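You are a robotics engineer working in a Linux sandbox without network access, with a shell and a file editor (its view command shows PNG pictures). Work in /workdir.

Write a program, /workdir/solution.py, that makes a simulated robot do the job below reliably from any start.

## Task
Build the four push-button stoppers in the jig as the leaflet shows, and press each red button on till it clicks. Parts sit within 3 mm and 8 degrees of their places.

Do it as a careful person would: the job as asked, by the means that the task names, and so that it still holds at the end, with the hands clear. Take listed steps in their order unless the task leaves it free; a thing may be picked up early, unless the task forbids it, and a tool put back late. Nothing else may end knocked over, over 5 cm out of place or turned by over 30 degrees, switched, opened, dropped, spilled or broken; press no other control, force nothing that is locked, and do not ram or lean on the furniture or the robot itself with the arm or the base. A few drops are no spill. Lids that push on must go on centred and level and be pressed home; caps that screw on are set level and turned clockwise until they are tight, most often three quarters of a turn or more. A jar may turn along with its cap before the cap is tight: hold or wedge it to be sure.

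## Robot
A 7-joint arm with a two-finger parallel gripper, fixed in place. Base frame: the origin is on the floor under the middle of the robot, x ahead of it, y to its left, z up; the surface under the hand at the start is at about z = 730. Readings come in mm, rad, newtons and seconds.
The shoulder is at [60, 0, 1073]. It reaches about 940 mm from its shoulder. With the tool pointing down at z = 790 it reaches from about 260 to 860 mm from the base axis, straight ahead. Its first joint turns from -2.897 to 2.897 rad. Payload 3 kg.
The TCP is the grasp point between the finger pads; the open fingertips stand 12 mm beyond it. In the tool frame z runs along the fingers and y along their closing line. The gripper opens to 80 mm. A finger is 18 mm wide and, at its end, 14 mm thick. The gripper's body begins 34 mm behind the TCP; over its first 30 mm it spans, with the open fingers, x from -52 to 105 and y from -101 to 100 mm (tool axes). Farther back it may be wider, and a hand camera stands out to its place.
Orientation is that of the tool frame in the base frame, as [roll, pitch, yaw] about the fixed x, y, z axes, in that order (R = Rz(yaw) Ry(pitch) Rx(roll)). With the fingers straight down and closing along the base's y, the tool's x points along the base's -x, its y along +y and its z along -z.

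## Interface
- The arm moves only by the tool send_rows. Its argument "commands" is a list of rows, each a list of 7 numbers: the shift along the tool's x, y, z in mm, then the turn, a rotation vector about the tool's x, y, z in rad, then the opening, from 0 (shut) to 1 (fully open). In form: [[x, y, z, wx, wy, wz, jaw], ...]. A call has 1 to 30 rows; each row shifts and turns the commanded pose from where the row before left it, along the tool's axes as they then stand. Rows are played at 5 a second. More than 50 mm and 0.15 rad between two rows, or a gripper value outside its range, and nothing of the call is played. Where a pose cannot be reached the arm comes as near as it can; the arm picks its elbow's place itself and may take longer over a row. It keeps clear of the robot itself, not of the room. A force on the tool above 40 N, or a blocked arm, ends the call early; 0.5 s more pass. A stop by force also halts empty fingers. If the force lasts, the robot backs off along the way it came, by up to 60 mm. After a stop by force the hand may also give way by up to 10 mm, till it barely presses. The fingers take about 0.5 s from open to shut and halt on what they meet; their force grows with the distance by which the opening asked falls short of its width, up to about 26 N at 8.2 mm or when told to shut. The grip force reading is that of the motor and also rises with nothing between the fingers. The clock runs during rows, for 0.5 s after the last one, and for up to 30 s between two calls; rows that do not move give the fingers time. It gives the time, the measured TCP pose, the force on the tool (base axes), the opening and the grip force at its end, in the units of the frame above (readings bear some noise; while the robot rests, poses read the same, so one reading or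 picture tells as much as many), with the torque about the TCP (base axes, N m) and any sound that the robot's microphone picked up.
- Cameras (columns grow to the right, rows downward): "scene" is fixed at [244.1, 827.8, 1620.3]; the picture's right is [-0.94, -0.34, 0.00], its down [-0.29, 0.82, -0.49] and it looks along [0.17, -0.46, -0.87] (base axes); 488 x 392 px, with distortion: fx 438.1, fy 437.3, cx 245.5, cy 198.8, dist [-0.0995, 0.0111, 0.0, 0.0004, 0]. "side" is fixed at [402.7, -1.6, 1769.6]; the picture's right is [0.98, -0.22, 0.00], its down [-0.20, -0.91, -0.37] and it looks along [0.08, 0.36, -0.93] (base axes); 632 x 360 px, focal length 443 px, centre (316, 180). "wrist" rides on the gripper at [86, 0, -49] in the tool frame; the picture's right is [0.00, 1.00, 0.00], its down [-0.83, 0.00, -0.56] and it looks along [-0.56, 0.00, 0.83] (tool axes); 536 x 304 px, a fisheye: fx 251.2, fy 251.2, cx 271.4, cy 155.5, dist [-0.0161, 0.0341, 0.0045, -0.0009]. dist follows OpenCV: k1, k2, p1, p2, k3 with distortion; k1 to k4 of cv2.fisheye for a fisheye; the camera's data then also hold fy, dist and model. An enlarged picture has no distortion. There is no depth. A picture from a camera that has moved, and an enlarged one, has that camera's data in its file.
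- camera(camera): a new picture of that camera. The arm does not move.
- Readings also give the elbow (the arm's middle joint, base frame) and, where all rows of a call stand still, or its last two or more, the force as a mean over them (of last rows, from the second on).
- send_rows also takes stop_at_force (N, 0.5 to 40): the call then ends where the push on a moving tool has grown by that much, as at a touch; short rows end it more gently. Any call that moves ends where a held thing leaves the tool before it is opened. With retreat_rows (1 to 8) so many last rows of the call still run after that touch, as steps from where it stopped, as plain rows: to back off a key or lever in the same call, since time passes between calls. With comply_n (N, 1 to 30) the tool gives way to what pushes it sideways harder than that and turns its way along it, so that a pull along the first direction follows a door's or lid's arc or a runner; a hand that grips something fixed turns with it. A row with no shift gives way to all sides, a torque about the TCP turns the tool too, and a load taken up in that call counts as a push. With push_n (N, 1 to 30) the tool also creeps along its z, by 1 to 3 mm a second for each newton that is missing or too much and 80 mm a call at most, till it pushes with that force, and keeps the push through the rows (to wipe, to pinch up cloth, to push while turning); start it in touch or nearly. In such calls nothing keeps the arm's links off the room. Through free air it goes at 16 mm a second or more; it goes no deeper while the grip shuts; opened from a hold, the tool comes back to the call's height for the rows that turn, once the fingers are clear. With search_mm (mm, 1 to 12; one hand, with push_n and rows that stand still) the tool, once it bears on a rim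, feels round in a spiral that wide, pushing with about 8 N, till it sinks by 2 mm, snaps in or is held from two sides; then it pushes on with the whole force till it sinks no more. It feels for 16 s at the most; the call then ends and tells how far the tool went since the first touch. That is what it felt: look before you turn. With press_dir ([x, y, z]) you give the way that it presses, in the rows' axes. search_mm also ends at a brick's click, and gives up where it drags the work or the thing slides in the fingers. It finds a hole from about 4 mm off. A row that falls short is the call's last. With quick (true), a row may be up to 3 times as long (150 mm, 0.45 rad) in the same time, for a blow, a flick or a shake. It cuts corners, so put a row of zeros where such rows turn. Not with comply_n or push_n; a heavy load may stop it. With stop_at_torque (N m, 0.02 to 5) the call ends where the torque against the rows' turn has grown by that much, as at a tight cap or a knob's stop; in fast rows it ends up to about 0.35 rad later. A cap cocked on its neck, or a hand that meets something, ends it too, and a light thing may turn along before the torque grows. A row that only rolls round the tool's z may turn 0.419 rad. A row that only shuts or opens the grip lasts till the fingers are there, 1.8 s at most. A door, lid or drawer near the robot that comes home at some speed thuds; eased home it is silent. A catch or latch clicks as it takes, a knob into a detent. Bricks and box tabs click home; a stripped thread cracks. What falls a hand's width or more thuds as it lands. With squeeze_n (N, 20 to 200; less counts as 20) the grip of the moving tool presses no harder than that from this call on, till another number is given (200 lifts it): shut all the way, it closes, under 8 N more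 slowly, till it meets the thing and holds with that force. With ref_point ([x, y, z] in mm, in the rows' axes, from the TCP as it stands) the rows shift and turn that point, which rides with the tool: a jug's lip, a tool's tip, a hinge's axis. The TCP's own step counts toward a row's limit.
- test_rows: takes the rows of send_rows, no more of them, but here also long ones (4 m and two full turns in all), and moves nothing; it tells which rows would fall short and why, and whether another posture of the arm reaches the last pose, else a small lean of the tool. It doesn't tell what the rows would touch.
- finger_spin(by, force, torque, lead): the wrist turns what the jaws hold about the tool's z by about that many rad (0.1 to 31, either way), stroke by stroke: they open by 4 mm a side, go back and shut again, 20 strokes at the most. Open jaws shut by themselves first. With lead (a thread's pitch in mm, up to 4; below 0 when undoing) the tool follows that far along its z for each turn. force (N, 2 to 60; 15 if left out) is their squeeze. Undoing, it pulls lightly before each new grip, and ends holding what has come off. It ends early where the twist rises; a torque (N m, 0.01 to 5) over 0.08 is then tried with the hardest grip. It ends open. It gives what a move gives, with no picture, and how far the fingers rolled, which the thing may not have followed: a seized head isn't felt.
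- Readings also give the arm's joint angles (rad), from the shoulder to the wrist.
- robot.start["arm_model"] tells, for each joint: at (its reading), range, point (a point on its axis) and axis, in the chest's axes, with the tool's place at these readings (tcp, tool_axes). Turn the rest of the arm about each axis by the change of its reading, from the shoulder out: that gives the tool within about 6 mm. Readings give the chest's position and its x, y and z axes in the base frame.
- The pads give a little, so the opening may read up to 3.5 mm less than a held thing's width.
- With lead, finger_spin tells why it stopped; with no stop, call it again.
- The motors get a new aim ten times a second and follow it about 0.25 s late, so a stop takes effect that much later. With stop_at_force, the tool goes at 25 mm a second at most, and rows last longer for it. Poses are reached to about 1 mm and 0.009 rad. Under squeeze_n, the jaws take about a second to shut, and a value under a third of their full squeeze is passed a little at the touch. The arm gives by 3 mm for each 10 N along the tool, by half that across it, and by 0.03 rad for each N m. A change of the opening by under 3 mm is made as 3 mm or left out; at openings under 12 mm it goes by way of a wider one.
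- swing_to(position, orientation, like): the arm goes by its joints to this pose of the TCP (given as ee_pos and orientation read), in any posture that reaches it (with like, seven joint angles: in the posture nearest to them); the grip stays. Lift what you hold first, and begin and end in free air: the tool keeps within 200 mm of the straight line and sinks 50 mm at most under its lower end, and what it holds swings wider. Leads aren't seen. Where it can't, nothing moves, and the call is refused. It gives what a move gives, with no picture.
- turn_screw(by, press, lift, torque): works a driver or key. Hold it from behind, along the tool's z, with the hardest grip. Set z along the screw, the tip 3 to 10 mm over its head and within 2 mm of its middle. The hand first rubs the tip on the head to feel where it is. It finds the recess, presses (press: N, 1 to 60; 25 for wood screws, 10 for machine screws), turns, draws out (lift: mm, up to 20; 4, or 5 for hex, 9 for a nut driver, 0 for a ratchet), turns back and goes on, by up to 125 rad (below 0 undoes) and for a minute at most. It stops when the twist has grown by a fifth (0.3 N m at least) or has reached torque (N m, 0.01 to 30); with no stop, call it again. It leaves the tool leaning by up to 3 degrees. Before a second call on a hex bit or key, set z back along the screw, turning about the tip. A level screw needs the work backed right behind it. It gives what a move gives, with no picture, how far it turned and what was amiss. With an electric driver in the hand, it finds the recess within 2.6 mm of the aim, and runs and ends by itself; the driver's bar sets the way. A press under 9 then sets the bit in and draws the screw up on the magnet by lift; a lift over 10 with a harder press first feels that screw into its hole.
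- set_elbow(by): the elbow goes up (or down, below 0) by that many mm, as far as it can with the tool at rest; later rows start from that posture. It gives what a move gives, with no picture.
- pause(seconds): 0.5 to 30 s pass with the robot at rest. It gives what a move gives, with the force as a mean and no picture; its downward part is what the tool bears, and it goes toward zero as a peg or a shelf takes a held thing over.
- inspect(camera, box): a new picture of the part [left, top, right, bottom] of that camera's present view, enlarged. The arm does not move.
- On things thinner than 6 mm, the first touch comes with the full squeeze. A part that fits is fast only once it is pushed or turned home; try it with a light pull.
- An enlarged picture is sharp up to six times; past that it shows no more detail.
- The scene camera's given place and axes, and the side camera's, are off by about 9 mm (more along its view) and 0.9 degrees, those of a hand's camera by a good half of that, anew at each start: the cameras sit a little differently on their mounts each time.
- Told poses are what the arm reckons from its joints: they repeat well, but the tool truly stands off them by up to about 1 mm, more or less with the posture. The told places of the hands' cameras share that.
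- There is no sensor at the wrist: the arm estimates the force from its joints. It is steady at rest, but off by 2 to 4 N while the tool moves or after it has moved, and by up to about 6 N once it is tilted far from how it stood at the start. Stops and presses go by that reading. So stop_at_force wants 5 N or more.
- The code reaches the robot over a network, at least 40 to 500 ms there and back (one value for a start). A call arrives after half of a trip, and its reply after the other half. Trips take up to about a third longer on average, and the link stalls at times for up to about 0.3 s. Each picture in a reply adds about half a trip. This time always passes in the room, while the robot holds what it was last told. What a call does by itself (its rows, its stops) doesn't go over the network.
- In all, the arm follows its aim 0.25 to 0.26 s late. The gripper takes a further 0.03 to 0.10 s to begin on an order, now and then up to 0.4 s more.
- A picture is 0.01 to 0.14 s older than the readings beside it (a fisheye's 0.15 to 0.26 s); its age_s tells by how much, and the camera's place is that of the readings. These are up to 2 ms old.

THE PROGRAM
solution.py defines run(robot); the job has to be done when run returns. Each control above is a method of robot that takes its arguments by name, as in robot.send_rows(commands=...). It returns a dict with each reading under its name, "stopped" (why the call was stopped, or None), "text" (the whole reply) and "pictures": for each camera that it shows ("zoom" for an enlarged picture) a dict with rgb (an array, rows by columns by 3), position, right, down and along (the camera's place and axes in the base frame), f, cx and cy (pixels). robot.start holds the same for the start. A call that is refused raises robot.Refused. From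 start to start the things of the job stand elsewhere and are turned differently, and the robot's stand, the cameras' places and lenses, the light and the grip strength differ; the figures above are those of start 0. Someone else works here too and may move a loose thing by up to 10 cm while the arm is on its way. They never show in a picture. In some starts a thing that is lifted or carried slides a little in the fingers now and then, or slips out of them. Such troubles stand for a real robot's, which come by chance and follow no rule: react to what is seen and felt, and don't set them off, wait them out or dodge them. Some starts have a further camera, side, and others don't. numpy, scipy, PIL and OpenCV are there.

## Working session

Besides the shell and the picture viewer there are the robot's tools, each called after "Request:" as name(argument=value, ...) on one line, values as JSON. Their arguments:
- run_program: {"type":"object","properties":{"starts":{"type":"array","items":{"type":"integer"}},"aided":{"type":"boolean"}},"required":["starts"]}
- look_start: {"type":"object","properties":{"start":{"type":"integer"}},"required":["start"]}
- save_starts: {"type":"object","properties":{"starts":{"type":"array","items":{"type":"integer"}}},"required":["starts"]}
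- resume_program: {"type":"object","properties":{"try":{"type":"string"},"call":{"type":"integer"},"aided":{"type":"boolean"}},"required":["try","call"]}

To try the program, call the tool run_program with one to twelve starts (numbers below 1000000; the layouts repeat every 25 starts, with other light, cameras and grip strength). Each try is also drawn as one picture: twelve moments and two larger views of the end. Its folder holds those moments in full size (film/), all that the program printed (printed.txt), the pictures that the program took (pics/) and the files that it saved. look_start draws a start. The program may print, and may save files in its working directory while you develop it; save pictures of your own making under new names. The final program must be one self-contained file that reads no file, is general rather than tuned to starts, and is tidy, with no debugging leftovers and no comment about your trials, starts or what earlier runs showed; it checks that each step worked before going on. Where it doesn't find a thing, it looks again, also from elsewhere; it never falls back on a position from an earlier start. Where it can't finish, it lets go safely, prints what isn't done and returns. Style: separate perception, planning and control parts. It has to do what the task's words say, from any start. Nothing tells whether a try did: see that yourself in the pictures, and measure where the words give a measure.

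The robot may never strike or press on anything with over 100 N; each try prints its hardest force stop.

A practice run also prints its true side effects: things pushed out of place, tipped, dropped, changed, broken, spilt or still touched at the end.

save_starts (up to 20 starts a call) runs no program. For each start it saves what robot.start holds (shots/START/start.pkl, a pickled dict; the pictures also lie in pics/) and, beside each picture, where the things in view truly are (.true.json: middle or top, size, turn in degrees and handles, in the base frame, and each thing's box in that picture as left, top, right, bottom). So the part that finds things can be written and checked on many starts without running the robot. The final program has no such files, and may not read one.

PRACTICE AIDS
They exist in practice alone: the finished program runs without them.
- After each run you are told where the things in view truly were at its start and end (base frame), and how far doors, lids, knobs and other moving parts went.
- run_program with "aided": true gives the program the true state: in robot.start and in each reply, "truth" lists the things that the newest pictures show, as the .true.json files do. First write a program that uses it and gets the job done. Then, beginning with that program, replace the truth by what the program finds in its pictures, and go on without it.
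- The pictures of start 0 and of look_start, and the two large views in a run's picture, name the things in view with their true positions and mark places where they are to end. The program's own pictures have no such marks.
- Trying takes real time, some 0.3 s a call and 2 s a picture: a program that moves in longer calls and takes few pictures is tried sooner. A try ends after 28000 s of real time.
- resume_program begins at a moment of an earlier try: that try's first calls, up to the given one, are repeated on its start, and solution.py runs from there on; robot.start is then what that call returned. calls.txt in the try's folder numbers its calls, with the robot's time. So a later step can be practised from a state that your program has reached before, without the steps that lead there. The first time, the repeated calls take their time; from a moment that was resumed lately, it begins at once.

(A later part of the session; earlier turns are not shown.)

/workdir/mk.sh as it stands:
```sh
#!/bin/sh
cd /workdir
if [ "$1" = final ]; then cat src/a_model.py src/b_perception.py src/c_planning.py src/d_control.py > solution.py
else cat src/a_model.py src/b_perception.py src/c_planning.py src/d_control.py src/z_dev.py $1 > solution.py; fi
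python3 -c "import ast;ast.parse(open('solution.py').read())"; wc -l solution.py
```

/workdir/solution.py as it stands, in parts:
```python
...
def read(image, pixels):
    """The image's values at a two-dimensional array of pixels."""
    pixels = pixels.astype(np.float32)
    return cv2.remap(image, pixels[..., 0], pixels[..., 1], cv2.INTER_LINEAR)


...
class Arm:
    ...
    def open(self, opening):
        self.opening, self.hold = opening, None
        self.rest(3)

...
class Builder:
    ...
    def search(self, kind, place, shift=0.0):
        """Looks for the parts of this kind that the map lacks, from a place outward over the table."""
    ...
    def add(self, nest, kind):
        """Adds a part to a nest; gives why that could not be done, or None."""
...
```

```bash
cd /workdir; cat src/c_planning.py
```

```text
# ======================================================================================
# Planning
# ======================================================================================

SHOULDER = np.array([60.0, 0.0, 1073.0])
UPPER_ARM, FOREARM = 326.6, 392.8
UPPER_ARM_BEND, FOREARM_BEND = 0.255, 0.212     # of each against the axis of the joint that rolls it
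WRIST_BACK, WRIST_ASIDE = 207.0, 88.0     # the wrist from the TCP, along and across the tool
TWIST_RANGE = (-1.7, 3.35)                # of the tool against the forearm
FOREARM_BALLS = np.array([(0, 0, 58), (0, 78, 57), (70, 88, 44), (140, 78, 44), (200, 45, 52),
                          (265, 0, 62), (335, 0, 62)], float)       # back from the wrist, to its left, radius
CARRY = 74.0                              # height of a carried part's underside over the table
ROOMY = 4.0                               # a gap that needs no second thought
LANE = 95.0                               # parts are carried past the nests this far before or behind them
RIGHTS_ITSELF = 0.6                       # the tilt from which any part falls back on its foot
LEANS = np.radians([0, -8, 8, -15, 15, -25, 25, 35, -35, -45, -52])


@dataclass
class Grasp:
    part: Part
    pose: Pose
    opening: float
    room: float = 0.0

    @property
    def above(self):
        """Where the hand looks at the part from, and lifts it to."""
        return self.pose.moved(max(TABLE_HEIGHT + CARRY - self.part.bottom, 25) * UP)


@dataclass
class Hold:
    """A part in the fingers, with its pose in the tool frame."""
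    kind: Kind
    foot: np.ndarray
    axes: np.ndarray

    @classmethod
    def of(cls, part, pose):
        return cls(part.kind, (part.foot - pose.at) @ pose.axes, pose.axes.T @ part.axes)

    def part(self, pose):
        return Part(self.kind, pose.at + pose.axes @ self.foot, pose.axes @ self.axes)

    def skin(self):
        return self.foot + self.kind.shape.skin @ self.axes.T


def bearing(point):
    return azimuth(point - SHOULDER)


def angle_about(axis, start, end):
    return np.arctan2(cross(start, end) @ axis, start @ end)


class Posture:
    """How the arm stands, near enough, with the tool at a pose and the elbow up."""

    def __init__(self, pose):
        along = pose.axes[:, 2]
        head = pose.at - WRIST_BACK * along
        wrist = head - WRIST_ASIDE * unit(head - SHOULDER)
        for _ in range(2):
            span, outward = np.linalg.norm(wrist - SHOULDER), heading(bearing(wrist))
            bend = np.arccos(np.clip((span ** 2 - FOREARM ** 2 - UPPER_ARM ** 2) / (2 * UPPER_ARM * FOREARM), -1, 1))
            corner = np.arcsin(UPPER_ARM * np.sin(bend) / span)
            dip = np.arcsin((SHOULDER[2] - wrist[2]) / span) + corner + FOREARM_BEND
            lead = min(dip, 0.7, np.arctan2(-along[2], along @ outward) - 0.25)
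            ahead = outward * np.cos(lead) - UP * np.sin(lead)
            inward = unit(along * (ahead @ along) - ahead)
            wrist = head + WRIST_ASIDE * inward
        aside, left, forearm = cross(UP, outward), cross(along, inward), outward * np.cos(dip) - UP * np.sin(dip)
        twist = angle_about(along, pose.axes[:, 0], inward)
        twist += 2 * np.pi * round((pose.yaw - bearing(pose.at) - twist) / (2 * np.pi))
        elbow = bend + UPPER_ARM_BEND + FOREARM_BEND
        self.joints = np.array([bearing(wrist), dip + np.pi / 2 - elbow, 0, elbow,
                                angle_about(forearm, aside, left), angle_about(left, forearm, along), -twist])
        self.slack = UPPER_ARM + FOREARM - np.linalg.norm(wrist - SHOULDER)
        bent_inward = along @ cross(aside, forearm) > 0.4 * abs(along @ aside) - 0.15       # or the wrist flips
        self.reachable = (self.slack > 0 and level_distance(head, SHOULDER) > 215
                          and TWIST_RANGE[0] <= twist <= TWIST_RANGE[1] and bent_inward)
        self.balls = np.vstack([head + np.outer([75, 38, 0, -36], along), (head + wrist) / 2,
                                wrist - np.outer(FOREARM_BALLS[:, 0], forearm) + np.outer(FOREARM_BALLS[:, 1], left)])
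        self.radii = np.concatenate([np.full(5, 54.0), FOREARM_BALLS[:, 2]])


class Surroundings:
    """Everything that the arm could meet, leaving out a part that it is to take."""

    def __init__(self, scene, without=None):
        self.jig, self.table = scene.jig, scene.table
        things = scene.around(without) + [scene.card]
        self.points = np.vstack([scene.jig.plate()] + [thing.skin() for thing in things])
        self.tree = cKDTree(self.points)
        self.footprints = cKDTree(self.points[self.points[:, 2] < scene.jig.table + CARRY, :2])

    def room(self, poses, opening, hold=None, enough=-np.inf):
        """The least gap round the arm, the hand and what it holds, or to the arm's full stretch.

        No more is sought once it is under enough.
        """
        boxes = np.vstack([HAND_BOXES, finger_boxes(opening)])
        corners = box_corners(boxes).reshape(-1, 3)
        held = hold.skin() if hold else corners[-1:]
        lower, upper = corners.min(0) - 30, corners.max(0) + 30
        least = 30.0
        for pose in poses:
            posture = Posture(pose)
            if not posture.reachable:
                return -np.inf
            hand = self.jig.local(pose.at + np.vstack([corners, held]) @ pose.axes.T)
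            balls = self.jig.local(posture.balls)
            least = min(least, posture.slack, hand[:8 * len(HAND_BOXES), 2].min(), (balls[:, 2] - posture.radii).min(),
                        *(gaps.min() for gaps in self.table.wall_gaps(hand[:, 0])),
                        *((gaps - posture.radii).min() for gaps in self.table.wall_gaps(balls[:, 0])))
            if least >= enough:
                local = (self.points - pose.at) @ pose.axes
                local = local[((local > lower) & (local < upper)).all(1), None]
                gaps = np.maximum(np.maximum(boxes[:, 0] - local, local - boxes[:, 1]), 0)
                least = min(least, np.sqrt((gaps ** 2).sum(-1).min(initial=900.0)),
                            (self.tree.query(posture.balls)[0] - posture.radii).min(),
                            self.tree.query(pose.at + held @ pose.axes.T, distance_upper_bound=30)[0].min())
            if least < enough:
                break
        return least


def lowest(pose, boxes):
    return pose.at[2] + (box_corners(boxes) @ pose.axes[2]).min()


def way_down(top, pose):
    return [pose] + pose.steps_to(top, 12, 1)


def would_grip(pose, part):
    """Whether the pads cover enough of the band by which a part is held, and miss a stem's foot."""
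    axis = part.axes[:, 2]
    band = part.foot + np.outer(part.kind.hub + np.arange(-4, 5), axis)
    covered = Block(pose, np.array([(-8, -5, -9), (8, 5, 11)])).contains(band).sum()
    return covered >= 4 and not (part.kind is STEM and axis @ pose.axes[:, 2] > 0.25)


def left_to_right(hold):
    """The tilt that a held part keeps when the tool has leaned as far as it can to stand it up."""
    return min(hold.part(Pose(np.zeros(3), 0.0, lean)).tilt for lean in np.radians(np.arange(-48, 33, 8)))


def grasp_options(scene, part, lean):
    """Ways to take a part with the tool leaning so far, each with how much speaks against it."""
    kind, axis = part.kind, part.axes[:, 2]
    offsets = [(0, 0, 0)]                     # ahead and up, from the middle of the grip, and the risk of it
    if part.astray:
        offsets = lattice([0, -5, 5], [0, 3, 7, 11], [0])
    elif lean:
        short = min(6, kind.shape.height / 3) * np.array([-np.sign(lean), 0.6 * (kind.grip > 25)])
        offsets += [(*short, 0)] + [(*1.7 * short, 8)] * int(abs(lean) > 0.7)
    for yaw in bearing(part.foot) + np.radians(np.arange(-95, 215, 5 if abs(lean) > 0.4 or part.astray else 10)):
        askew = abs(axis @ heading(yaw + np.pi / 2))
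        if askew > 0.15:
            continue
        centred = Pose(part.foot + axis * (kind.hub if part.tilt > 0.4 else kind.grip), yaw, lean)
        centred = centred.moved(UP * max(0, scene.jig.table + 1.5 - lowest(centred, finger_boxes(0))))
        handicap = abs(yaw - scene.jig.facing) * (0.3 if lean else 1) + 3 * (lean != 0) + 4 * abs(lean)
        if part.astray:
            left = left_to_right(Hold.of(part, centred))
            handicap += 40 * askew + 25 * max(0, left - 0.25) + 15 * (left > RIGHTS_ITSELF)
        for ahead, up, risk in offsets:
            pose = centred.moved(ahead * heading(yaw) + up * UP)
            if would_grip(pose, part) or not part.astray:
                tried = sum(pose.is_like(other) for other in scene.failed)
                for spare in (18, 9):
                    extra = risk + 0.3 * np.hypot(ahead, up) + (spare < 12) + 6 * tried
                    yield Grasp(part, pose, kind.width + spare), handicap + extra


def plan_grasp(scene, part, leans=LEANS):
    """The best grasp: with room round it, little turning, and the tool upright or ready to right the part; or None."""
    around = Surroundings(scene, without=part)
    best, best_merit = None, -np.inf
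    for lean in leans:
        for grasp, handicap in sorted(grasp_options(scene, part, lean), key=lambda option: option[1]):
            needed = max(1.0, (best_merit + handicap) / 2)
            if needed < 8:
                grasp.room = around.room(way_down(grasp.above, grasp.pose), grasp.opening, enough=needed)
                if grasp.room > needed:
                    best, best_merit = grasp, 2 * min(grasp.room, 8) - handicap
        if best and not part.astray and best.room > (ROOMY if lean == 0 else 6):
            break
    return best


def choose_grasp(scene, kind, near):
    """The grasp of a known part of a kind, or None: first one that is astray, then the handiest, last the awkward."""
    def awkward(part):
        return sum(level_distance(pose.at, part.middle) < 35 for pose in scene.failed) > 3

    parts = sorted((part for part in scene.loose if part.kind is kind),
                   key=lambda part: (not part.astray, level_distance(part.foot, near)))
    for choice in ([part for part in parts if not awkward(part)], parts):
        for part in choice:
            grasp = plan_grasp(scene, part, LEANS if part.astray else [0])
            if grasp and (part.astray or grasp.room > ROOMY):
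                return grasp
        grasps = list(filter(None, (plan_grasp(scene, part) for part in choice)))
        if grasps:
            return max(grasps, key=lambda grasp: grasp.room)
    return None


def choose_clearing(scene, kind):
    """The grasp of a part that stands close by one of this kind, or None."""
    gaps = [(level_distance(part.middle, other.middle) - kind.shape.radius - other.kind.shape.radius, other)
            for part in scene.loose for other in scene.loose if part.kind is kind and other is not part]
    grasps = (plan_grasp(scene, other) for gap, other in sorted(gaps, key=lambda pair: pair[0]) if gap < 35)
    return next(filter(None, grasps), None)


def in_the_open(scene, pose, reach=680):
    """The pose, moved level till it is well within reach and off the walls."""
    right = scene.jig.local(pose.at)[0]
    for side, gap in zip(scene.table.walls, scene.table.wall_gaps(right)):
        pose = pose.moved(-side * scene.jig.axes[:, 0] * max(0, 135 - gap))
    distance = level_distance(pose.at, SHOULDER)
    return pose.moved(heading(bearing(pose.at)) * (np.clip(distance, 290, reach) - distance))


def plan_route(scene, start, goal, opening, hold):
    """Poses to pass on a short way to the goal that is in reach and clear, or None.

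    A held part is carried over bare table where that can be done.
    """
    around, jig = Surroundings(scene), scene.jig
    front = jig.local(scene.card.foot)[1] - 150

    def at_depth(pose, away):
        return pose.moved(jig.axes[:, 1] * (away - jig.local(pose.at)[1]))

    def stops(pose):
        before_card = at_depth(pose, min(jig.local(pose.at)[1], front))
        return [[]] + [[replace(stop, lean=0.0)] for stop in
                       (in_the_open(scene, pose), before_card, in_the_open(scene, before_card))]

    def cost(route):
        legs = [(a.at, b.at, np.linalg.norm(b.at - a.at)) for a, b in zip([start] + route, route)]
        total = sum(length + 1 for _, _, length in legs)
        if hold:
            track = np.vstack([np.linspace(a, b, int(length / 6) + 1)
                               for a, b, length in legs if level_distance(a, b) > 1] + [goal.at])
            total += 20 * (around.footprints.query(track[:, :2])[0] < hold.kind.shape.radius + 8).sum()
        return total

    routes = [[goal]]
    for lift in (0, 15, 40, 90):
        z = max(start.at[2], goal.at[2]) + lift
        first, last = start.at_height(z), goal.at_height(z)
        middles = [[*early, *late] for early in stops(first) for late in stops(last)]
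        for away in (-LANE, LANE) if hold else ():
            middles += [[*early, at_depth(last, away)] for early in stops(first) + [[at_depth(first, away)]]]
        routes += [[first, *middle, last, goal] for middle in middles]
    routes.sort(key=cost)
    ends = [around.room([pose], opening, hold) for pose in (start, goal)]
    for wanted in (12, 5):
        for route in routes:
            poses = [pose for a, b in zip([start] + route, route) for pose in a.steps_to(b, 12, 0.1)]
            leaving = [pose for pose in poses if level_distance(pose.at, start.at) < 25]
            arriving = [pose for pose in poses if level_distance(pose.at, goal.at) < 25]
            between = [pose for pose in poses if min(level_distance(pose.at, end.at) for end in (start, goal)) >= 25]
            close = min(wanted, *(max(end, -5) - 0.5 for end in ends))
            stretches = [(between, wanted), (arriving, close)] + [(leaving, close)] * bool(ends[0] > -np.inf)
            if all(around.room(stretch, opening, hold, least) >= least for stretch, least in stretches):
                return route
    return None


def resting_poses(hold):
    """Poses that set a held part down at the origin, best first: upright if it can be, else on its side."""
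    options = []
    for lean in np.radians(np.arange(-55, 46, 2.5)):
        pose = Pose(np.zeros(3), 0.0, lean)
        part = hold.part(pose)
        height = max(-part.bottom, 1.5 - lowest(pose, finger_boxes(0)), 5.5 - lowest(pose, HAND_BOXES))
        amiss = part.tilt if part.tilt < RIGHTS_ITSELF else 1 + abs(part.tilt - 1.6)
        options.append((amiss + (height + part.bottom) / 40, pose.at_height(height)))
    return [pose for _, pose in sorted(options, key=lambda option: option[0])]


def easy_to_take(scene, part):
    """Whether a part, let go like this, could be put in next, or at least be stood up."""
    if part.tilt < RIGHTS_ITSELF:
        grasp = plan_grasp(scene, Part(part.kind, np.append(part.foot[:2], scene.jig.table)), [0])
        return grasp is not None and grasp.room > ROOMY
    grasp = plan_grasp(scene, part, [lean for lean in LEANS if abs(lean) > 0.5])
    return grasp is not None and grasp.room > ROOMY and left_to_right(Hold.of(part, grasp.pose)) < RIGHTS_ITSELF


def put_down_options(scene, hold, pose):
    """Poses that set a held part on bare table, the roomy and near ones first."""
    jig, around = scene.jig, Surroundings(scene)
    left, right, near, _ = scene.table.area
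    spots = jig.place(lattice(np.arange(left + 70, right - 69, 20), np.arange(near + 55, 100, 20), [0]))
    spots = sorted((spot for spot in spots if 330 < level_distance(spot, SHOULDER) < 760),
                   key=lambda spot: level_distance(spot, pose.at))
    gaps = around.footprints.query(np.array(spots)[:, :2])[0] - hold.kind.shape.radius
    for rest in resting_poses(hold)[:13:4]:
        for least, most in ((40, np.inf), (24, 40), (12, 24)):
            for spot in [spot for spot, gap in zip(spots, gaps) if least <= gap < most][:60]:
                present = pose.yaw + (bearing(spot) - bearing(pose.at)) * (pose.lean != 0)
                yaws = [present, *(bearing(spot) + np.radians(np.arange(-90, 181, 22.5)))]
                for yaw in sorted(yaws, key=lambda yaw: abs(yaw - present)):
                    goal = Pose(spot + rest.at, yaw, rest.lean)
                    goal = goal.moved((spot - hold.part(goal).middle) * [1, 1, 0])
                    if around.room(way_down(goal.moved(CARRY * UP), goal), hold.kind.width + 14, hold, 5) >= 5:
                        yield goal
                        if hold.part(goal).tilt < RIGHTS_ITSELF:
                            break


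def plan_put_down(scene, hold, pose):
    """Where to set a held part down, if possible so that it is easy to take again; or None."""
    first = None
    for goal in islice(put_down_options(scene, hold, pose), 70):
        if easy_to_take(scene, hold.part(goal)):
            return goal
        first = first or goal
    return first


def plan_looks(scene, point, camera):
    """Two poses from which the hand camera sees a point well, from different sides; or none."""
    around, looks = Surroundings(scene), []
    for yaw, lean in lattice(bearing(point) + np.radians(np.arange(-90, 181, 30)), np.radians([0, -20, 20, 35, -40])):
        pose = camera.aim(point, 180, yaw, lean)
        if around.room([pose], FULL_OPENING, enough=12) >= 12:
            sight = unit(camera.eye(pose) - point)
            clear = around.tree.query(point + np.outer(np.arange(25, 130, 8), sight))[0].min()
            looks.append((min(clear, 22) / 30 - 0.3 * abs(lean) - 0.03 * abs(yaw - scene.jig.facing), sight, pose))
    pairs = [(merit + other_merit + 2 * min(np.arccos(min(sight @ other_sight, 1)), 0.9), pose, other)
             for (other_merit, other_sight, other), (merit, sight, pose) in combinations(looks, 2)]
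    return max(pairs, key=lambda pair: pair[0])[1:] if pairs else ()
```

```bash
cd /workdir; sed -n 1,280p src/d_control.py
```

```text
# ======================================================================================
# Control
# ======================================================================================

OVER_NESTS = 102.0        # height of the TCP over the table at which the fingers clear a finished stopper


class Trouble(Exception):
    """A step did not work; the message says how."""


class Lost(Trouble):
    """No part of a kind can be had."""


class Dropped(Trouble):
    """The held part has left the fingers."""

    def __init__(self, kind):
        super().__init__(f"the {kind.name} left the fingers")
        self.kind = kind


class Arm:
    """Moves of the tool between poses, and of the fingers."""

    def __init__(self, robot):
        self.robot, self.reply = robot, robot.start
        self.opening = min(self.reply["grip_width"], FULL_OPENING)
        self.hold = None
        self.clicked = False

    @property
    def axes(self):
        return Rotation.from_euler("xyz", self.reply["orientation"]).as_matrix()

    @property
    def pose(self):
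        at, axes = np.array(self.reply["ee_pos"], float), self.axes
        yaw = azimuth(axes[:, 1]) - np.pi / 2
        yaw += 2 * np.pi * round((bearing(at) - self.reply["joint angles"][6] - yaw) / (2 * np.pi))
        return Pose(at, yaw, float(np.arctan2(axes[:, 2] @ heading(yaw), -axes[2, 2])))

    @property
    def width(self):
        return self.reply["grip_width"]

    @property
    def fingers(self):
        return [Block(self.pose, box) for box in finger_boxes(self.width)]

    def heed(self, reply):
        """Takes in the reply to a move; tells whether that ran to its end."""
        self.reply = reply
        self.clicked |= any(line.startswith("heard") and ("snap" in line or "click" in line)
                            for line in reply["text"].splitlines())
        if self.hold and self.width < self.hold.kind.width - 5:
            kind = self.hold.kind
            self.open(kind.width + 8)
            raise Dropped(kind)
        return not reply["stopped"]

    def send(self, rows, **options):
        """Plays rows of shift and turn."""
        jaw = min(self.opening / FULL_OPENING, 1.0)
        return self.heed(self.robot.send_rows(commands=[[*map(float, row), jaw] for row in rows], **options))

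    def rest(self, rows, **options):
        return self.send(np.zeros((rows, 6)), **options)

    def move(self, route, step=None, **options):
        """Goes straight from pose to pose; tells whether nothing stopped it."""
        step = step or (22 if self.hold else 42)
        poses = [pose for a, b in zip([self.pose] + route, route) for pose in a.steps_to(b, step, 0.13)]
        for first in range(0, len(poses), 29):
            at, axes, rows = self.pose.at, self.axes, []
            for pose in poses[first:first + 29]:
                swing = Rotation.from_matrix(axes.T @ pose.axes).as_rotvec()
                swing = unit(swing) * min(np.linalg.norm(swing), 0.145) * (np.linalg.norm(swing) > 0.007)
                rows.append([*((pose.at - at) @ axes), *swing])
                at, axes = pose.at, axes @ turn(swing)
            if not self.send(rows + [np.zeros(6)], **options):
                return False
        return True

    def mend_posture(self, tolerance):
        """Undoes a drift from the posture that the plans expect, in swings so small that the tool stays put."""
        place = {"position": self.reply["ee_pos"], "orientation": self.reply["orientation"]}
        joints, wanted = np.array(self.reply["joint angles"]), Posture(self.pose).joints
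        drift = abs(wanted - joints).max()
        steps = np.linspace(joints, wanted, int(drift / 0.2) + 2)[1:] if drift > tolerance else []
        with suppress(self.robot.Refused):
            return all(self.heed(self.robot.swing_to(**place, like=step.tolist())) for step in steps)
        return True

    def follow(self, route):
        """Moves along a route; where the tool leans far, and the forearm hangs low, in stages that keep its posture."""
        if max(abs(pose.lean) for pose in [self.pose, *route]) < 0.4:
            return self.move(route) and self.mend_posture(0.6)
        stages = [pose for a, b in zip([self.pose] + route, route) for pose in a.steps_to(b, 120, 0.45)]
        return all(self.move([pose]) and self.mend_posture(0.12) for pose in stages)

    def settle(self, pose, tolerance=0.35):
        """Goes to a pose close by and takes out the error that a move leaves."""
        for _ in range(4):
            if abs(self.pose.at - pose.at).max() < tolerance:
                return
            self.move([pose])

    def lower(self, pose, step, force):
        """Goes to a pose gently; tells whether it got there without meeting anything."""
        self.move([pose], step, stop_at_force=force)
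        return np.linalg.norm(self.pose.at - pose.at) < 2.0

    def open(self, opening):
        self.opening, self.hold = opening, None
        self.rest(3)

    def close(self, squeeze):
        self.opening = 0.0
        self.rest(6, squeeze_n=squeeze)


class HandCamera:
    def __init__(self, arm):
        self.arm, self.correction = arm, np.zeros(6)
        self.lens = self.whole()
        self.mount = (self.lens.eye - arm.pose.at) @ arm.axes, arm.axes.T @ self.lens.axes

    def aim(self, target, distance, yaw, lean):
        """The pose that has the target in the middle of the picture."""
        pose = Pose(target, yaw, lean)
        return pose.moved(-pose.axes @ (self.mount[0] + distance * self.mount[1][:, 2]))

    def eye(self, pose):
        return pose.at + pose.axes @ self.mount[0]

    def whole(self):
        return View(self.arm.robot.camera(camera="wrist")["pictures"]["wrist"], self.correction)

    def shoot(self, points, margin=4):
        """An enlarged picture that takes in the points."""
        self.lens.told = self.arm.pose.at + self.arm.axes @ self.mount[0], self.arm.axes @ self.mount[1]
        pixels = self.lens.correct(self.correction).project(points)
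        lower = np.clip(pixels.min(0) - margin, 0, self.lens.size - 24)
        upper = np.clip(pixels.max(0) + margin, lower + 24, self.lens.size)
        reply = self.arm.robot.inspect(camera="wrist", box=[float(edge) for edge in (*lower, *upper)])
        return View(reply["pictures"]["zoom"], self.correction, self.arm.fingers)


class Builder:
    """The job, step by step."""

    def __init__(self, robot):
        self.robot, self.arm = robot, Arm(robot)
        self.camera = HandCamera(self.arm)
        self.scene, self.steps = None, None

    # ---------------------------------------------------------------- getting to know the table

    def locate_jig(self):
        """Finds the jig roughly and brings the hand high over it."""
        arm, high = self.arm, TABLE_HEIGHT + 325
        guesses = [find_jig(View(picture), TABLE_HEIGHT) for picture in self.robot.start["pictures"].values()]
        lookouts = [(jig.origin, jig.facing) for jig in guesses if jig]
        bearings = bearing(arm.pose.at) + np.array([0, -0.7, 0.7, -1.4])
        lookouts += [(SHOULDER + 520 * heading(angle), angle) for angle in bearings]
        arm.opening = FULL_OPENING
        for target, facing in lookouts:
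            arm.move([arm.pose.at_height(high), Pose(target - 90 * heading(facing), facing).at_height(high)])
            jig = find_jig(self.camera.whole(), TABLE_HEIGHT)
            if jig:
                return jig
        raise Trouble("the jig was not found")

    def calibrate_camera(self, jig):
        """Looks at the empty nests from several sides; gives the exact jig."""
        target = jig.place([0, 0, PLATE_HEIGHT])
        outline = jig.place(lattice([-150, 150], [-36, 36], [PLATE_HEIGHT]))
        sides = [(0, -30, 280), (70, 0, 300), (0, 0, 260), (-70, 0, 300), (0, 20, 280), (0, 0, 190)]
        for attempt in range(3):
            views = []
            for yaw, lean, distance in sides:
                pose = self.camera.aim(target, distance + 15 * attempt, jig.facing + np.radians(yaw), np.radians(lean))
                self.arm.move([pose])
                self.arm.rest(1)
                views.append(self.camera.shoot(outline))
            correction, found, misfit = calibrate(views, jig)
            if misfit < 0.8:
                self.camera.correction = correction
                return found
        raise Trouble("the nests could not be measured")

    def measure_table(self, jig):
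        """Finds the table's edges, and the walls beside it."""
        for away, height in ((-135, 335), (-170, 380), (-100, 400)):
            self.arm.move([Pose(jig.place([0, away, height]), jig.facing)])
            self.arm.rest(1)
            table = find_table(self.camera.whole(), jig)
            if table:
                return table
        raise Trouble("the table's edges were not found")

    def read_leaflet(self, jig):
        """Finds the leaflet and reads which body goes in which nest."""
        card = None
        for right, distance in ((0, 450), (-70, 420), (70, 420), (0, 500)):
            self.arm.move([self.camera.aim(jig.place([right, 220, 115]), distance, jig.facing, np.radians(28))])
            card = find_card([self.camera.shoot(jig.place(lattice([-340, 340], [130, 300], [0, 200])))], jig) or card
            if card:
                panel = card.place(*lattice([95, 210], [160, 240]).T)
                bodies = read_body_order(self.camera.shoot(panel), card)
                if bodies:
                    return card, bodies
        raise Trouble("the leaflet could not be read")

    # ---------------------------------------------------------------- keeping track of the parts

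    def note(self, parts, bonus=0.0):
        """Maps freshly seen parts where no surer one stands, favouring them by bonus; gives those that are new."""
        def yields(known, part):
            if part.kind is known.kind:
                return part.score + bonus > known.score
            return part.kind is not SPRING and (known.kind is SPRING or part.score > known.score)

        new = []
        for part in parts:
            rivals = [other for other in self.scene.loose if part.overlaps(other)]
            if not rivals:
                new.append(part)
            if all(yields(other, part) and not other.astray for other in rivals):
                self.scene.loose = [other for other in self.scene.loose if other not in rivals] + [part]
        return new

    def look_over(self, area):
        """A picture of an area (left, right, near, far) of the table, and the upright parts in it."""
        table = self.scene.table
        shown = table.clip(area, 25)
        view = self.camera.shoot(self.scene.jig.place(lattice(np.linspace(shown[0], shown[1], 3), shown[2:], [0, 35])))
        if self.arm.hold:
            view.covers.append(self.arm.hold.part(self.arm.pose))
        return view, spot_parts(view, self.scene, table.clip(area))

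    def survey(self, shift=0.0):
        """Maps the upright parts afresh."""
        jig, table, seen = self.scene.jig, self.scene.table, []
        self.arm.opening = FULL_OPENING
        rights = np.linspace(table.left + 135, table.right - 135, 4) + shift
        for right in rights[::-1] if jig.local(self.arm.pose.at)[0] > 0 else rights:
            self.travel(in_the_open(self.scene, Pose(jig.place([right, -50, 305]), jig.facing, np.radians(-10))))
            for near, far in ((table.near - 5, 40), (-10, table.far - 30)):
                seen += self.look_over((right - 180, right + 180, near, far))[1]
        self.scene.loose = [part for part in self.scene.loose if part.astray]
        self.note(seen)

    def study(self, kind, point, likely=None):
        """Looks at a point from two sides for a part that lies in any way; maps it, or else the likely one."""
        views = []
        for pose in plan_looks(self.scene, point, self.camera):
            self.travel(pose)
            self.arm.rest(1)
            views.append(self.camera.shoot(point + (CUBE - 0.5) * (80 if kind is SPRING else 125)))
        part = (fit_fallen(views, self.scene, kind, point) if views else None) or likely
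        if part:
            self.scene.loose.append(part)
        return part is not None

    def seek(self, kind, place):
        """Looks round a place for a part of this kind that the map lacks; tells whether it found one."""
        scene = self.scene
        right, away, _ = scene.jig.local(place)
        self.arm.opening = FULL_OPENING
        lookout = Pose(scene.jig.place([right, min(away - 20, 0), 230]), scene.jig.facing, np.radians(-14))
        self.travel(in_the_open(scene, lookout))
        view, parts = self.look_over(scene.jig.square(place, LOOK_ROUND))
        parts = [part for part in parts if part.score > PLAIN_FIT]
        self.note([part for part in parts if part.kind is not kind])
        standing = [part for part in parts if not any(part.overlaps(other) for other in scene.loose)]
        if any(self.study(kind, part.middle, part) for part in standing):
            return True
```

```bash
cd /workdir; sed -n 281,540p src/d_control.py
```

```text
        return any(self.study(kind, point) for point in suspect_places(view, scene, kind, place))

    def lacks(self, kind):
        """Whether the map has fewer parts of this kind than the job takes."""
        known = sum(part.kind is kind for part in self.scene.loose + self.scene.jig.built())
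        return known < sum(step.count(kind) for step in self.steps)

    def search(self, kind, place, shift=0.0):
        """Looks for the parts of this kind that the map lacks, from a place outward over the table."""
        jig, table = self.scene.jig, self.scene.table
        others = jig.place(lattice(np.linspace(table.left + 110, table.right - 110, 5) + shift / 2,
                                   np.linspace(table.near + 110, table.far - 130, 3), [0]))
        for lookout in [place, *sorted(others, key=lambda other: level_distance(other, place))]:
            if self.lacks(kind):
                self.seek(kind, lookout)

    def sight(self, part):
        """Looks at a part and its neighbours from over it; gives the part as it is now, or None."""
        scene = self.scene
        view, parts = self.look_over(scene.jig.square(part.middle, 62))
        rivals = [other for other in parts
                  if other.overlaps(part) and other.kind not in (part.kind, SPRING) and not part.astray]
        seen = None if rivals else fit_mapped(view, scene, part)
        scene.loose.remove(part)
        self.note(rivals + [other for other in parts if not other.overlaps(part)], bonus=0.15)
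        if seen:
            scene.loose.append(seen)
        return seen

    # ---------------------------------------------------------------- handling parts

    def travel(self, goal):
        arm = self.arm
        for _ in range(3):
            route = plan_route(self.scene, arm.pose, goal, max(arm.opening, arm.width), arm.hold)
            if route and arm.follow(route) and np.linalg.norm(arm.pose.at - goal.at) < 5:
                return
            self.rise(min(arm.pose.at[2] - self.scene.jig.table + 30, 200))
        raise Trouble("the hand could not get to where it was wanted")

    def rise(self, height):
        self.arm.move([self.arm.pose.at_height(max(self.arm.pose.at[2], self.scene.jig.table + height))])

    def take(self, grasp):
        """Takes a loose part; tells whether it is in the fingers."""
        arm, scene, kind = self.arm, self.scene, grasp.part.kind
        arm.opening = grasp.opening
        self.travel(grasp.above)
        part = self.sight(grasp.part)
        if part is None:
            scene.failed.append(grasp.pose)
            self.search(kind, grasp.part.middle)
            return False
        grasp = replace(grasp, part=part, pose=grasp.pose.moved(part.foot - grasp.part.foot))
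        room = Surroundings(scene, without=part).room(way_down(grasp.above, grasp.pose), grasp.opening)
        if room < min(grasp.room, ROOMY) - 0.9:
            return False
        arm.move([grasp.above])
        if arm.lower(grasp.pose.moved(2 * UP), 5, 9):
            arm.settle(grasp.pose, 0.5)
            hold = Hold.of(part, arm.pose)
            arm.close(kind.squeeze)
            if -4.5 < arm.width - kind.width < 1.5:
                scene.loose.remove(part)
                arm.hold = hold
                arm.move([grasp.above])
                return True
            arm.open(grasp.opening)
        scene.failed.append(grasp.pose)
        scene.loose.remove(part)
        arm.move([grasp.above])
        self.search(kind, part.middle)
        return False

    def put_down(self):
        """Sets the held part on bare table, as nearly upright as it can."""
        arm, scene, hold = self.arm, self.scene, self.arm.hold
        for _ in range(3):
            goal = plan_put_down(scene, hold, arm.pose)
            if goal is None:
                break
            self.travel(goal.moved(CARRY * UP))
            part = hold.part(goal)
            _, neighbours = self.look_over(scene.jig.square(part.middle, 62))
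            if any(level_distance(other.middle, part.middle) < 70 for other in self.note(neighbours)):
                continue
            arm.move([goal.moved(25 * UP)])
            arm.lower(goal, 2, 6)
            arm.open(hold.kind.width + 14)
            arm.move([goal.moved(CARRY * UP)])
            if not self.study(hold.kind, part.middle):
                self.search(hold.kind, part.middle)
            return
        raise Trouble(f"there is no room to put the {hold.kind.name} down")

    def fetch(self, kind, nest):
        """Gets a part of this kind into the upright hand, standing it up or making room first if need be."""
        shifts = [-45, 45]
        for _ in range(14):
            grasp = choose_grasp(self.scene, kind, nest.floor) or choose_clearing(self.scene, kind)
            if grasp is None and not shifts:
                break
            if grasp is None:
                self.survey(shifts[-1])
                self.search(kind, nest.floor, shifts.pop())
            elif self.take(grasp):
                if grasp.part.kind is kind and grasp.pose.lean == 0 and grasp.part.tilt < 0.07:
                    return
                self.put_down()
        raise Lost(f"no {kind.name} could be picked up")

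    # ---------------------------------------------------------------- building

    def check_hold(self):
        """Measures the part in the fingers; tells whether it still sits as it was taken."""
        arm = self.arm
        expected = arm.hold.part(arm.pose)
        view = self.camera.shoot(np.vstack([expected.skin(), expected.moved(-8 * UP).skin()]), 14)
        part = fit_held(view, expected, arm.axes)
        if part.score < GOOD_FIT:
            return False
        arm.hold = Hold.of(part, arm.pose)
        return part.tilt < 0.075 and np.linalg.norm(part.middle - expected.middle) < 2.5

    def over_nest(self, nest, height):
        """The pose that centres the held part over a nest, its foot so high over the plate."""
        pose = Pose(nest.axis, self.scene.jig.facing)
        return pose.moved(nest.axis + height * UP - self.arm.hold.part(pose).foot)

    def insert(self, nest):
        """Lowers the held part into its place; tells whether it went in and was let go."""
        arm, kind = self.arm, self.arm.hold.kind
        entry = NEST_RING.height if kind is STEM else STEM.shape.height
        self.travel(self.over_nest(nest, STEM.shape.height + 16))
        for _ in range(3):
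            arm.move([self.over_nest(nest, entry + 16)])
            if not self.check_hold():
                break
            arm.settle(self.over_nest(nest, entry + 3))
            if self.press_on(nest) if kind is BUTTON else self.slide_in(nest):
                arm.open(kind.width + 12)
                self.rise(OVER_NESTS)
                return True
        arm.move([self.over_nest(nest, STEM.shape.height + 16)])
        return False

    def slide_in(self, nest):
        """Lowers the held part; where a chamfer checks it, goes on from where that has guided it."""
        arm, kind = self.arm, self.arm.hold.kind
        goal, force = self.over_nest(nest, kind.let_go), 12 if kind is SEAL else 7
        return arm.lower(goal, 2.5, force) or arm.lower(arm.pose.at_height(goal.at[2]), 2.5, force)

    def press_on(self, nest):
        """Sets the held button on its stem and presses; tells whether it clicked."""
        arm = self.arm
        arm.lower(self.over_nest(nest, BUTTON.seat + 0.5), 1.5, 6)
        for options in ({"push_n": 11}, {"push_n": 16}, {"push_n": 16, "search_mm": 2}):
            if not arm.clicked:
                arm.rest(10, **options)
        return arm.clicked

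    def confirm(self, nest, kind, in_doubt):
        """Looks whether a part of this kind sits home in the nest, and notes where the stem's tip is."""
        arm, scene = self.arm, self.scene
        arm.open(70)
        for swing in (0, 0.6):
            self.travel(Pose(nest.floor, scene.jig.facing + swing).at_height(scene.jig.table + OVER_NESTS))
            view = self.camera.shoot(np.vstack([nest.seated(kind).skin(), nest.seated(STEM).skin()]), 10)
            part = fit_seated(view, nest, kind, scene.table, in_doubt) if kind is not BUTTON or arm.clicked else None
            if part:
                nest.parts.append(part)
            if nest.parts and nest.parts[-1].kind is not BUTTON:
                nest.axis = find_axis(view, nest)
            if part:
                return True
        return False

    def attempt(self, nest, kind):
        """One go at adding a part to a nest; tells whether it is home."""
        arm = self.arm
        try:
            if arm.hold:
                self.put_down()
            self.fetch(kind, nest)
            arm.clicked = False
            if not self.insert(nest):
                self.put_down()
                return self.confirm(nest, kind, in_doubt=True)
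            if self.confirm(nest, kind, in_doubt=False):
                return True
            self.search(kind, nest.floor)
        except Dropped as drop:
            place = arm.pose.at
            self.rise(OVER_NESTS)
            if drop.kind is kind and level_distance(place, nest.floor) < 40 and self.confirm(nest, kind, in_doubt=True):
                return True
            self.search(drop.kind, place)
        return False

    def add(self, nest, kind):
        """Adds a part to a nest; gives why that could not be done, or None."""
        reason = "it would not go in"
        for _ in range(6):
            try:
                if self.attempt(nest, kind):
                    return None
            except Lost as trouble:
                return str(trouble)
            except (Trouble, self.robot.Refused) as trouble:
                reason = str(trouble)
        return reason

    # ---------------------------------------------------------------- the job

    def prepare(self):
        jig = self.calibrate_camera(self.locate_jig())
        table = self.measure_table(jig)
        card, bodies = self.read_leaflet(jig)
        self.scene = Scene(jig, table, card)
        self.steps = [[STEM] * 4, [SEAL] * 4, bodies, [SPRING] * 4, [BUTTON] * 4]
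        self.survey()
        if len(self.scene.loose) < 20:
            known = self.scene.loose
            self.survey(45)
            self.note(known)

    def build(self):
        """Does the leaflet's steps in their order; gives what is left undone."""
        undone = []
        for done, step in enumerate(self.steps):
            for nest, kind in zip(self.scene.jig.nests, step):
                reason = self.add(nest, kind) if len(nest.parts) == done else None
                if reason:
                    undone.append(f"nest {nest.name} from the {kind.name} on ({reason})")
        return undone

    def withdraw(self):
        """Lets go of anything held, on the table or else on what is under it, and takes the hand clear."""
        arm = self.arm
        with suppress(Trouble, self.robot.Refused):
            if arm.hold:
                self.put_down()
        with suppress(Trouble, self.robot.Refused):
            if arm.hold:
                arm.lower(arm.pose.moved((self.scene.jig.table - arm.hold.part(arm.pose).bottom) * UP), 2, 6)
                arm.open(arm.hold.kind.width + 10)
        arm.move([arm.pose.at_height(max(arm.pose.at[2], TABLE_HEIGHT + 190))])


def run(robot):
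    builder = Builder(robot)
    try:
        builder.prepare()
        undone = builder.build()
    except (Trouble, robot.Refused) as trouble:
        undone = [f"all four stoppers ({trouble})"]
    finally:
        builder.withdraw()
    print("Not done: " + "; ".join(undone) if undone else "All four stoppers are built and their buttons clicked.")
```

```bash
cd /workdir; . dev/show.sh; for r in 030_start53 030_start79 030_start85 030_start30; do echo $r $(grep -c leant runs/$r/log.txt); done; show 030_start85 105 135 200
```

```text
030_start53 0
030_start79 0
030_start85 0
030_start30 0
#105 inspect
fit <stem [543.5, 371.7, 739.4] ax s0.77> moved [-0.0, -0.45, 0.0]  
fit <stem [543.5, 371.7, 739.4] ax s0.62> moved [-0.0, -0.46, 0.0] tip 
< confirm True
< attempt True
> add [D, stem]
> attempt [D, stem]
> fetch [stem, D]
> take [<G <stem [303.4, 620.4, 729.4] ax s0.85> <P [303.4, 620.4, 767.4] y44 l0> o30 r30.0>]
#106 t142.8 n10  [303.7, 621.3, 841.3] F [-1.0, 0.5, -0.5] w 30.2 0.0
#107 inspect
fit <stem [303.2, 619.2, 729.4] ax s0.84> moved [-0.13, -1.18, 0.0]  
#108 t144.3 n2  [303.4, 618.7, 842.2] F [-1.5, -0.9, -0.2] w 30.2 0.0
#109 t148.1 n16 {'stop_at_force': 9} [303.1, 619.1, 768.9] F [-0.5, -0.6, -1.0] w 30.2 0.1
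#110 t149.1 n2  [303.4, 619.2, 767.6] F [0.1, 0.2, -0.9] w 30.2 0.1
#111 t151.2 n6 {'squeeze_n': 200} [303.4, 619.2, 767.7] F [-0.1, 0.2, -0.1] w 10.7 24.2
#112 t152.8 n5  [302.8, 618.8, 841.2] F [0.4, -0.5, -1.5] w 10.7 24.1
< take True
> insert [D]
#113 t159.5 n30  [624.0, 346.2, 850.0] F [-0.4, -0.6, -0.7] w 10.5 23.6
#114 t160.9 n4  [597.1, 319.4, 849.3] F [0.2, -1.0, -0.5] w 10.5 23.9
#115 t162.3 n4  [597.3, 319.1, 802.6] F [-0.6, -0.7, -1.6] w 10.5 24.4
> check_hold []
#116 inspect
held <stem [596.5, 317.4, 762.9] ax[0.03, 0.03, 1.0] s0.62> moved [0.41, -0.73, 1.53] 
< check_hold True
#117 t163.6 n2  [597.2, 320.8, 791.5] F [-0.1, 0.0, 0.0] w 10.5 24.0
#118 t164.6 n2  [597.4, 321.9, 790.4] F [-0.4, -0.6, -0.9] w 10.5 24.5
#119 t165.7 n2  [598.1, 320.4, 791.7] F [0.7, 0.0, -1.6] w 10.5 23.9
#120 t166.8 n2  [597.0, 320.7, 791.5] F [-0.8, -0.8, -1.2] w 10.5 24.3
> slide_in [D]
#121 t167.9 n6 {'stop_at_force': 7} [597.1, 320.7, 788.4] F [0.0, -1.0, -0.9] w 10.5 23.6 stopped in row 3: the force on the tool changed by as much as was asked
#122 t169.1 n5 {'stop_at_force': 7} [597.3, 321.0, 788.4] F [-1.4, -1.7, -0.3] w 10.5 24.2 stopped in row 3: the force on the tool changed by as much as was asked
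< slide_in False
#123 t170.2 n2  [597.4, 321.1, 803.6] F [-1.2, -0.9, -1.1] w 10.5 23.9
> check_hold []
#124 inspect
held <stem [596.5, 319.1, 763.3] ax[0.04, 0.04, 1.0] s0.60> moved [-0.14, -0.15, 0.55] 
< check_hold True
#125 t171.5 n2  [597.7, 321.2, 792.0] F [-1.7, -1.2, 0.0] w 10.5 24.2
#126 t172.5 n2  [597.8, 321.2, 791.2] F [-0.4, -1.1, 0.0] w 10.5 23.7
#127 t173.5 n2  [596.8, 321.5, 792.5] F [0.7, -1.4, 0.1] w 10.5 24.4
#128 t174.5 n2  [598.4, 322.1, 790.9] F [-0.1, -0.8, -0.7] w 10.5 23.6
> slide_in [D]
#129 t175.9 n6 {'stop_at_force': 7} [597.5, 321.1, 788.7] F [-0.6, -0.3, -1.0] w 10.5 24.5 stopped in row 4: the force on the tool changed by as much as was asked
#130 t177.2 n5 {'stop_at_force': 7} [597.7, 321.4, 788.8] F [-1.5, -1.2, -0.4] w 10.5 24.3 stopped in row 3: the force on the tool changed by as much as was asked
< slide_in False
#131 t178.2 n2  [597.6, 321.2, 803.6] F [0.1, -1.0, -0.3] w 10.5 24.2
> check_hold []
#132 inspect
held <stem [596.9, 319.3, 763.1] ax[0.04, 0.04, 1.0] s0.61> moved [-0.18, -0.01, 0.22] 
< check_hold True
#133 t179.7 n2  [597.8, 321.3, 792.5] F [0.3, -1.3, -0.1] w 10.5 24.2
#134 t180.7 n2  [597.8, 321.3, 792.5] F [0.3, -1.3, -0.2] w 10.5 24.1
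#135 t181.7 n2  [596.9, 321.6, 791.4] F [0.8, -0.5, 0.1] w 10.5 24.1
```

```bash
cd /workdir; ./mk.sh final; awk 'length>120{print FILENAME": "FNR": "length}' solution.py; python3 -m pyflakes solution.py 2>&1 | head; python3 - <<'E'
import ast,re
src=open('/workdir/solution.py').read()
t=ast.parse(src)
names=set()
for n in ast.walk(t):
    if isinstance(n,(ast.FunctionDef,ast.ClassDef)): names.add(n.name)
for n in t.body:
    if isinstance(n,ast.Assign):
        for tg in n.targets:
            for x in ast.walk(tg):
                if isinstance(x,ast.Name): names.add(x.id)
    if isinstance(n,(ast.Import,ast.ImportFrom)):
        for a in n.names: names.add(a.asname or a.name)
for nm in sorted(names):
    if len(re.findall(r'\b'+re.escape(nm)+r'\b',src))<2: print('unused',nm)
print([l for l in src.splitlines() if re.search(r'print\(|open\(\s*["\']|truth|pickle|start \d|trial|debug',l)])
E
```

```text
1883 solution.py
python3.13: No module named pyflakes
unused run
['            correction, trial = unpack(state)', '            edges = [view.correct(correction).project(nest_edges(trial, view.eye)[0]) for view in views]', '            return np.concatenate(errors + [np.full(20, trial.table - jig.table)])', '    print("Not done: " + "; ".join(undone) if undone else "All four stoppers are built and their buttons clicked.")']
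```

```bash
cd /workdir; sed -i 's/correction, trial = unpack/correction, tried = unpack/; s/nest_edges(trial, view.eye)/nest_edges(tried, view.eye)/; s/trial.table - jig.table/tried.table - jig.table/' src/b_perception.py; grep -n "tried" src/b_perception.py; sed -i 's/correction, tried = unpack/correction, guess = unpack/; s/nest_edges(tried, view.eye)/nest_edges(guess, view.eye)/; s/tried.table - jig.table/guess.table - jig.table/' src/b_perception.py; grep -n "guess\b" src/b_perception.py | head; ./mk.sh final; cp -r src dev/src_v7; md5sum solution.py
```

```text
165:        tried = view.project(rim) + shifts
166:        seen.append(tried[read(blue, tried).mean(1).argmax()])
191:            correction, tried = unpack(state)
192:            edges = [view.correct(correction).project(nest_edges(tried, view.eye)[0]) for view in views]
195:            return np.concatenate(errors + [np.full(20, tried.table - jig.table)])
191:            correction, guess = unpack(state)
192:            edges = [view.correct(correction).project(nest_edges(guess, view.eye)[0]) for view in views]
195:            return np.concatenate(errors + [np.full(20, guess.table - jig.table)])
247:    state = min(guesses, key=lambda guess: misfit(guess, 7))
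350:    """The part's pose in a view, from a guess."""
365:        guess = Part.about(pressed.kind, pressed.middle - drop * UP, turn(pitch * tool[:, 1]) @ pressed.axes)
366:        return fit_part(view, fit_part(view, guess, 4, twists), 1, twists)
1883 solution.py
a033c1888d05b8af38d8227958793335  solution.py
```

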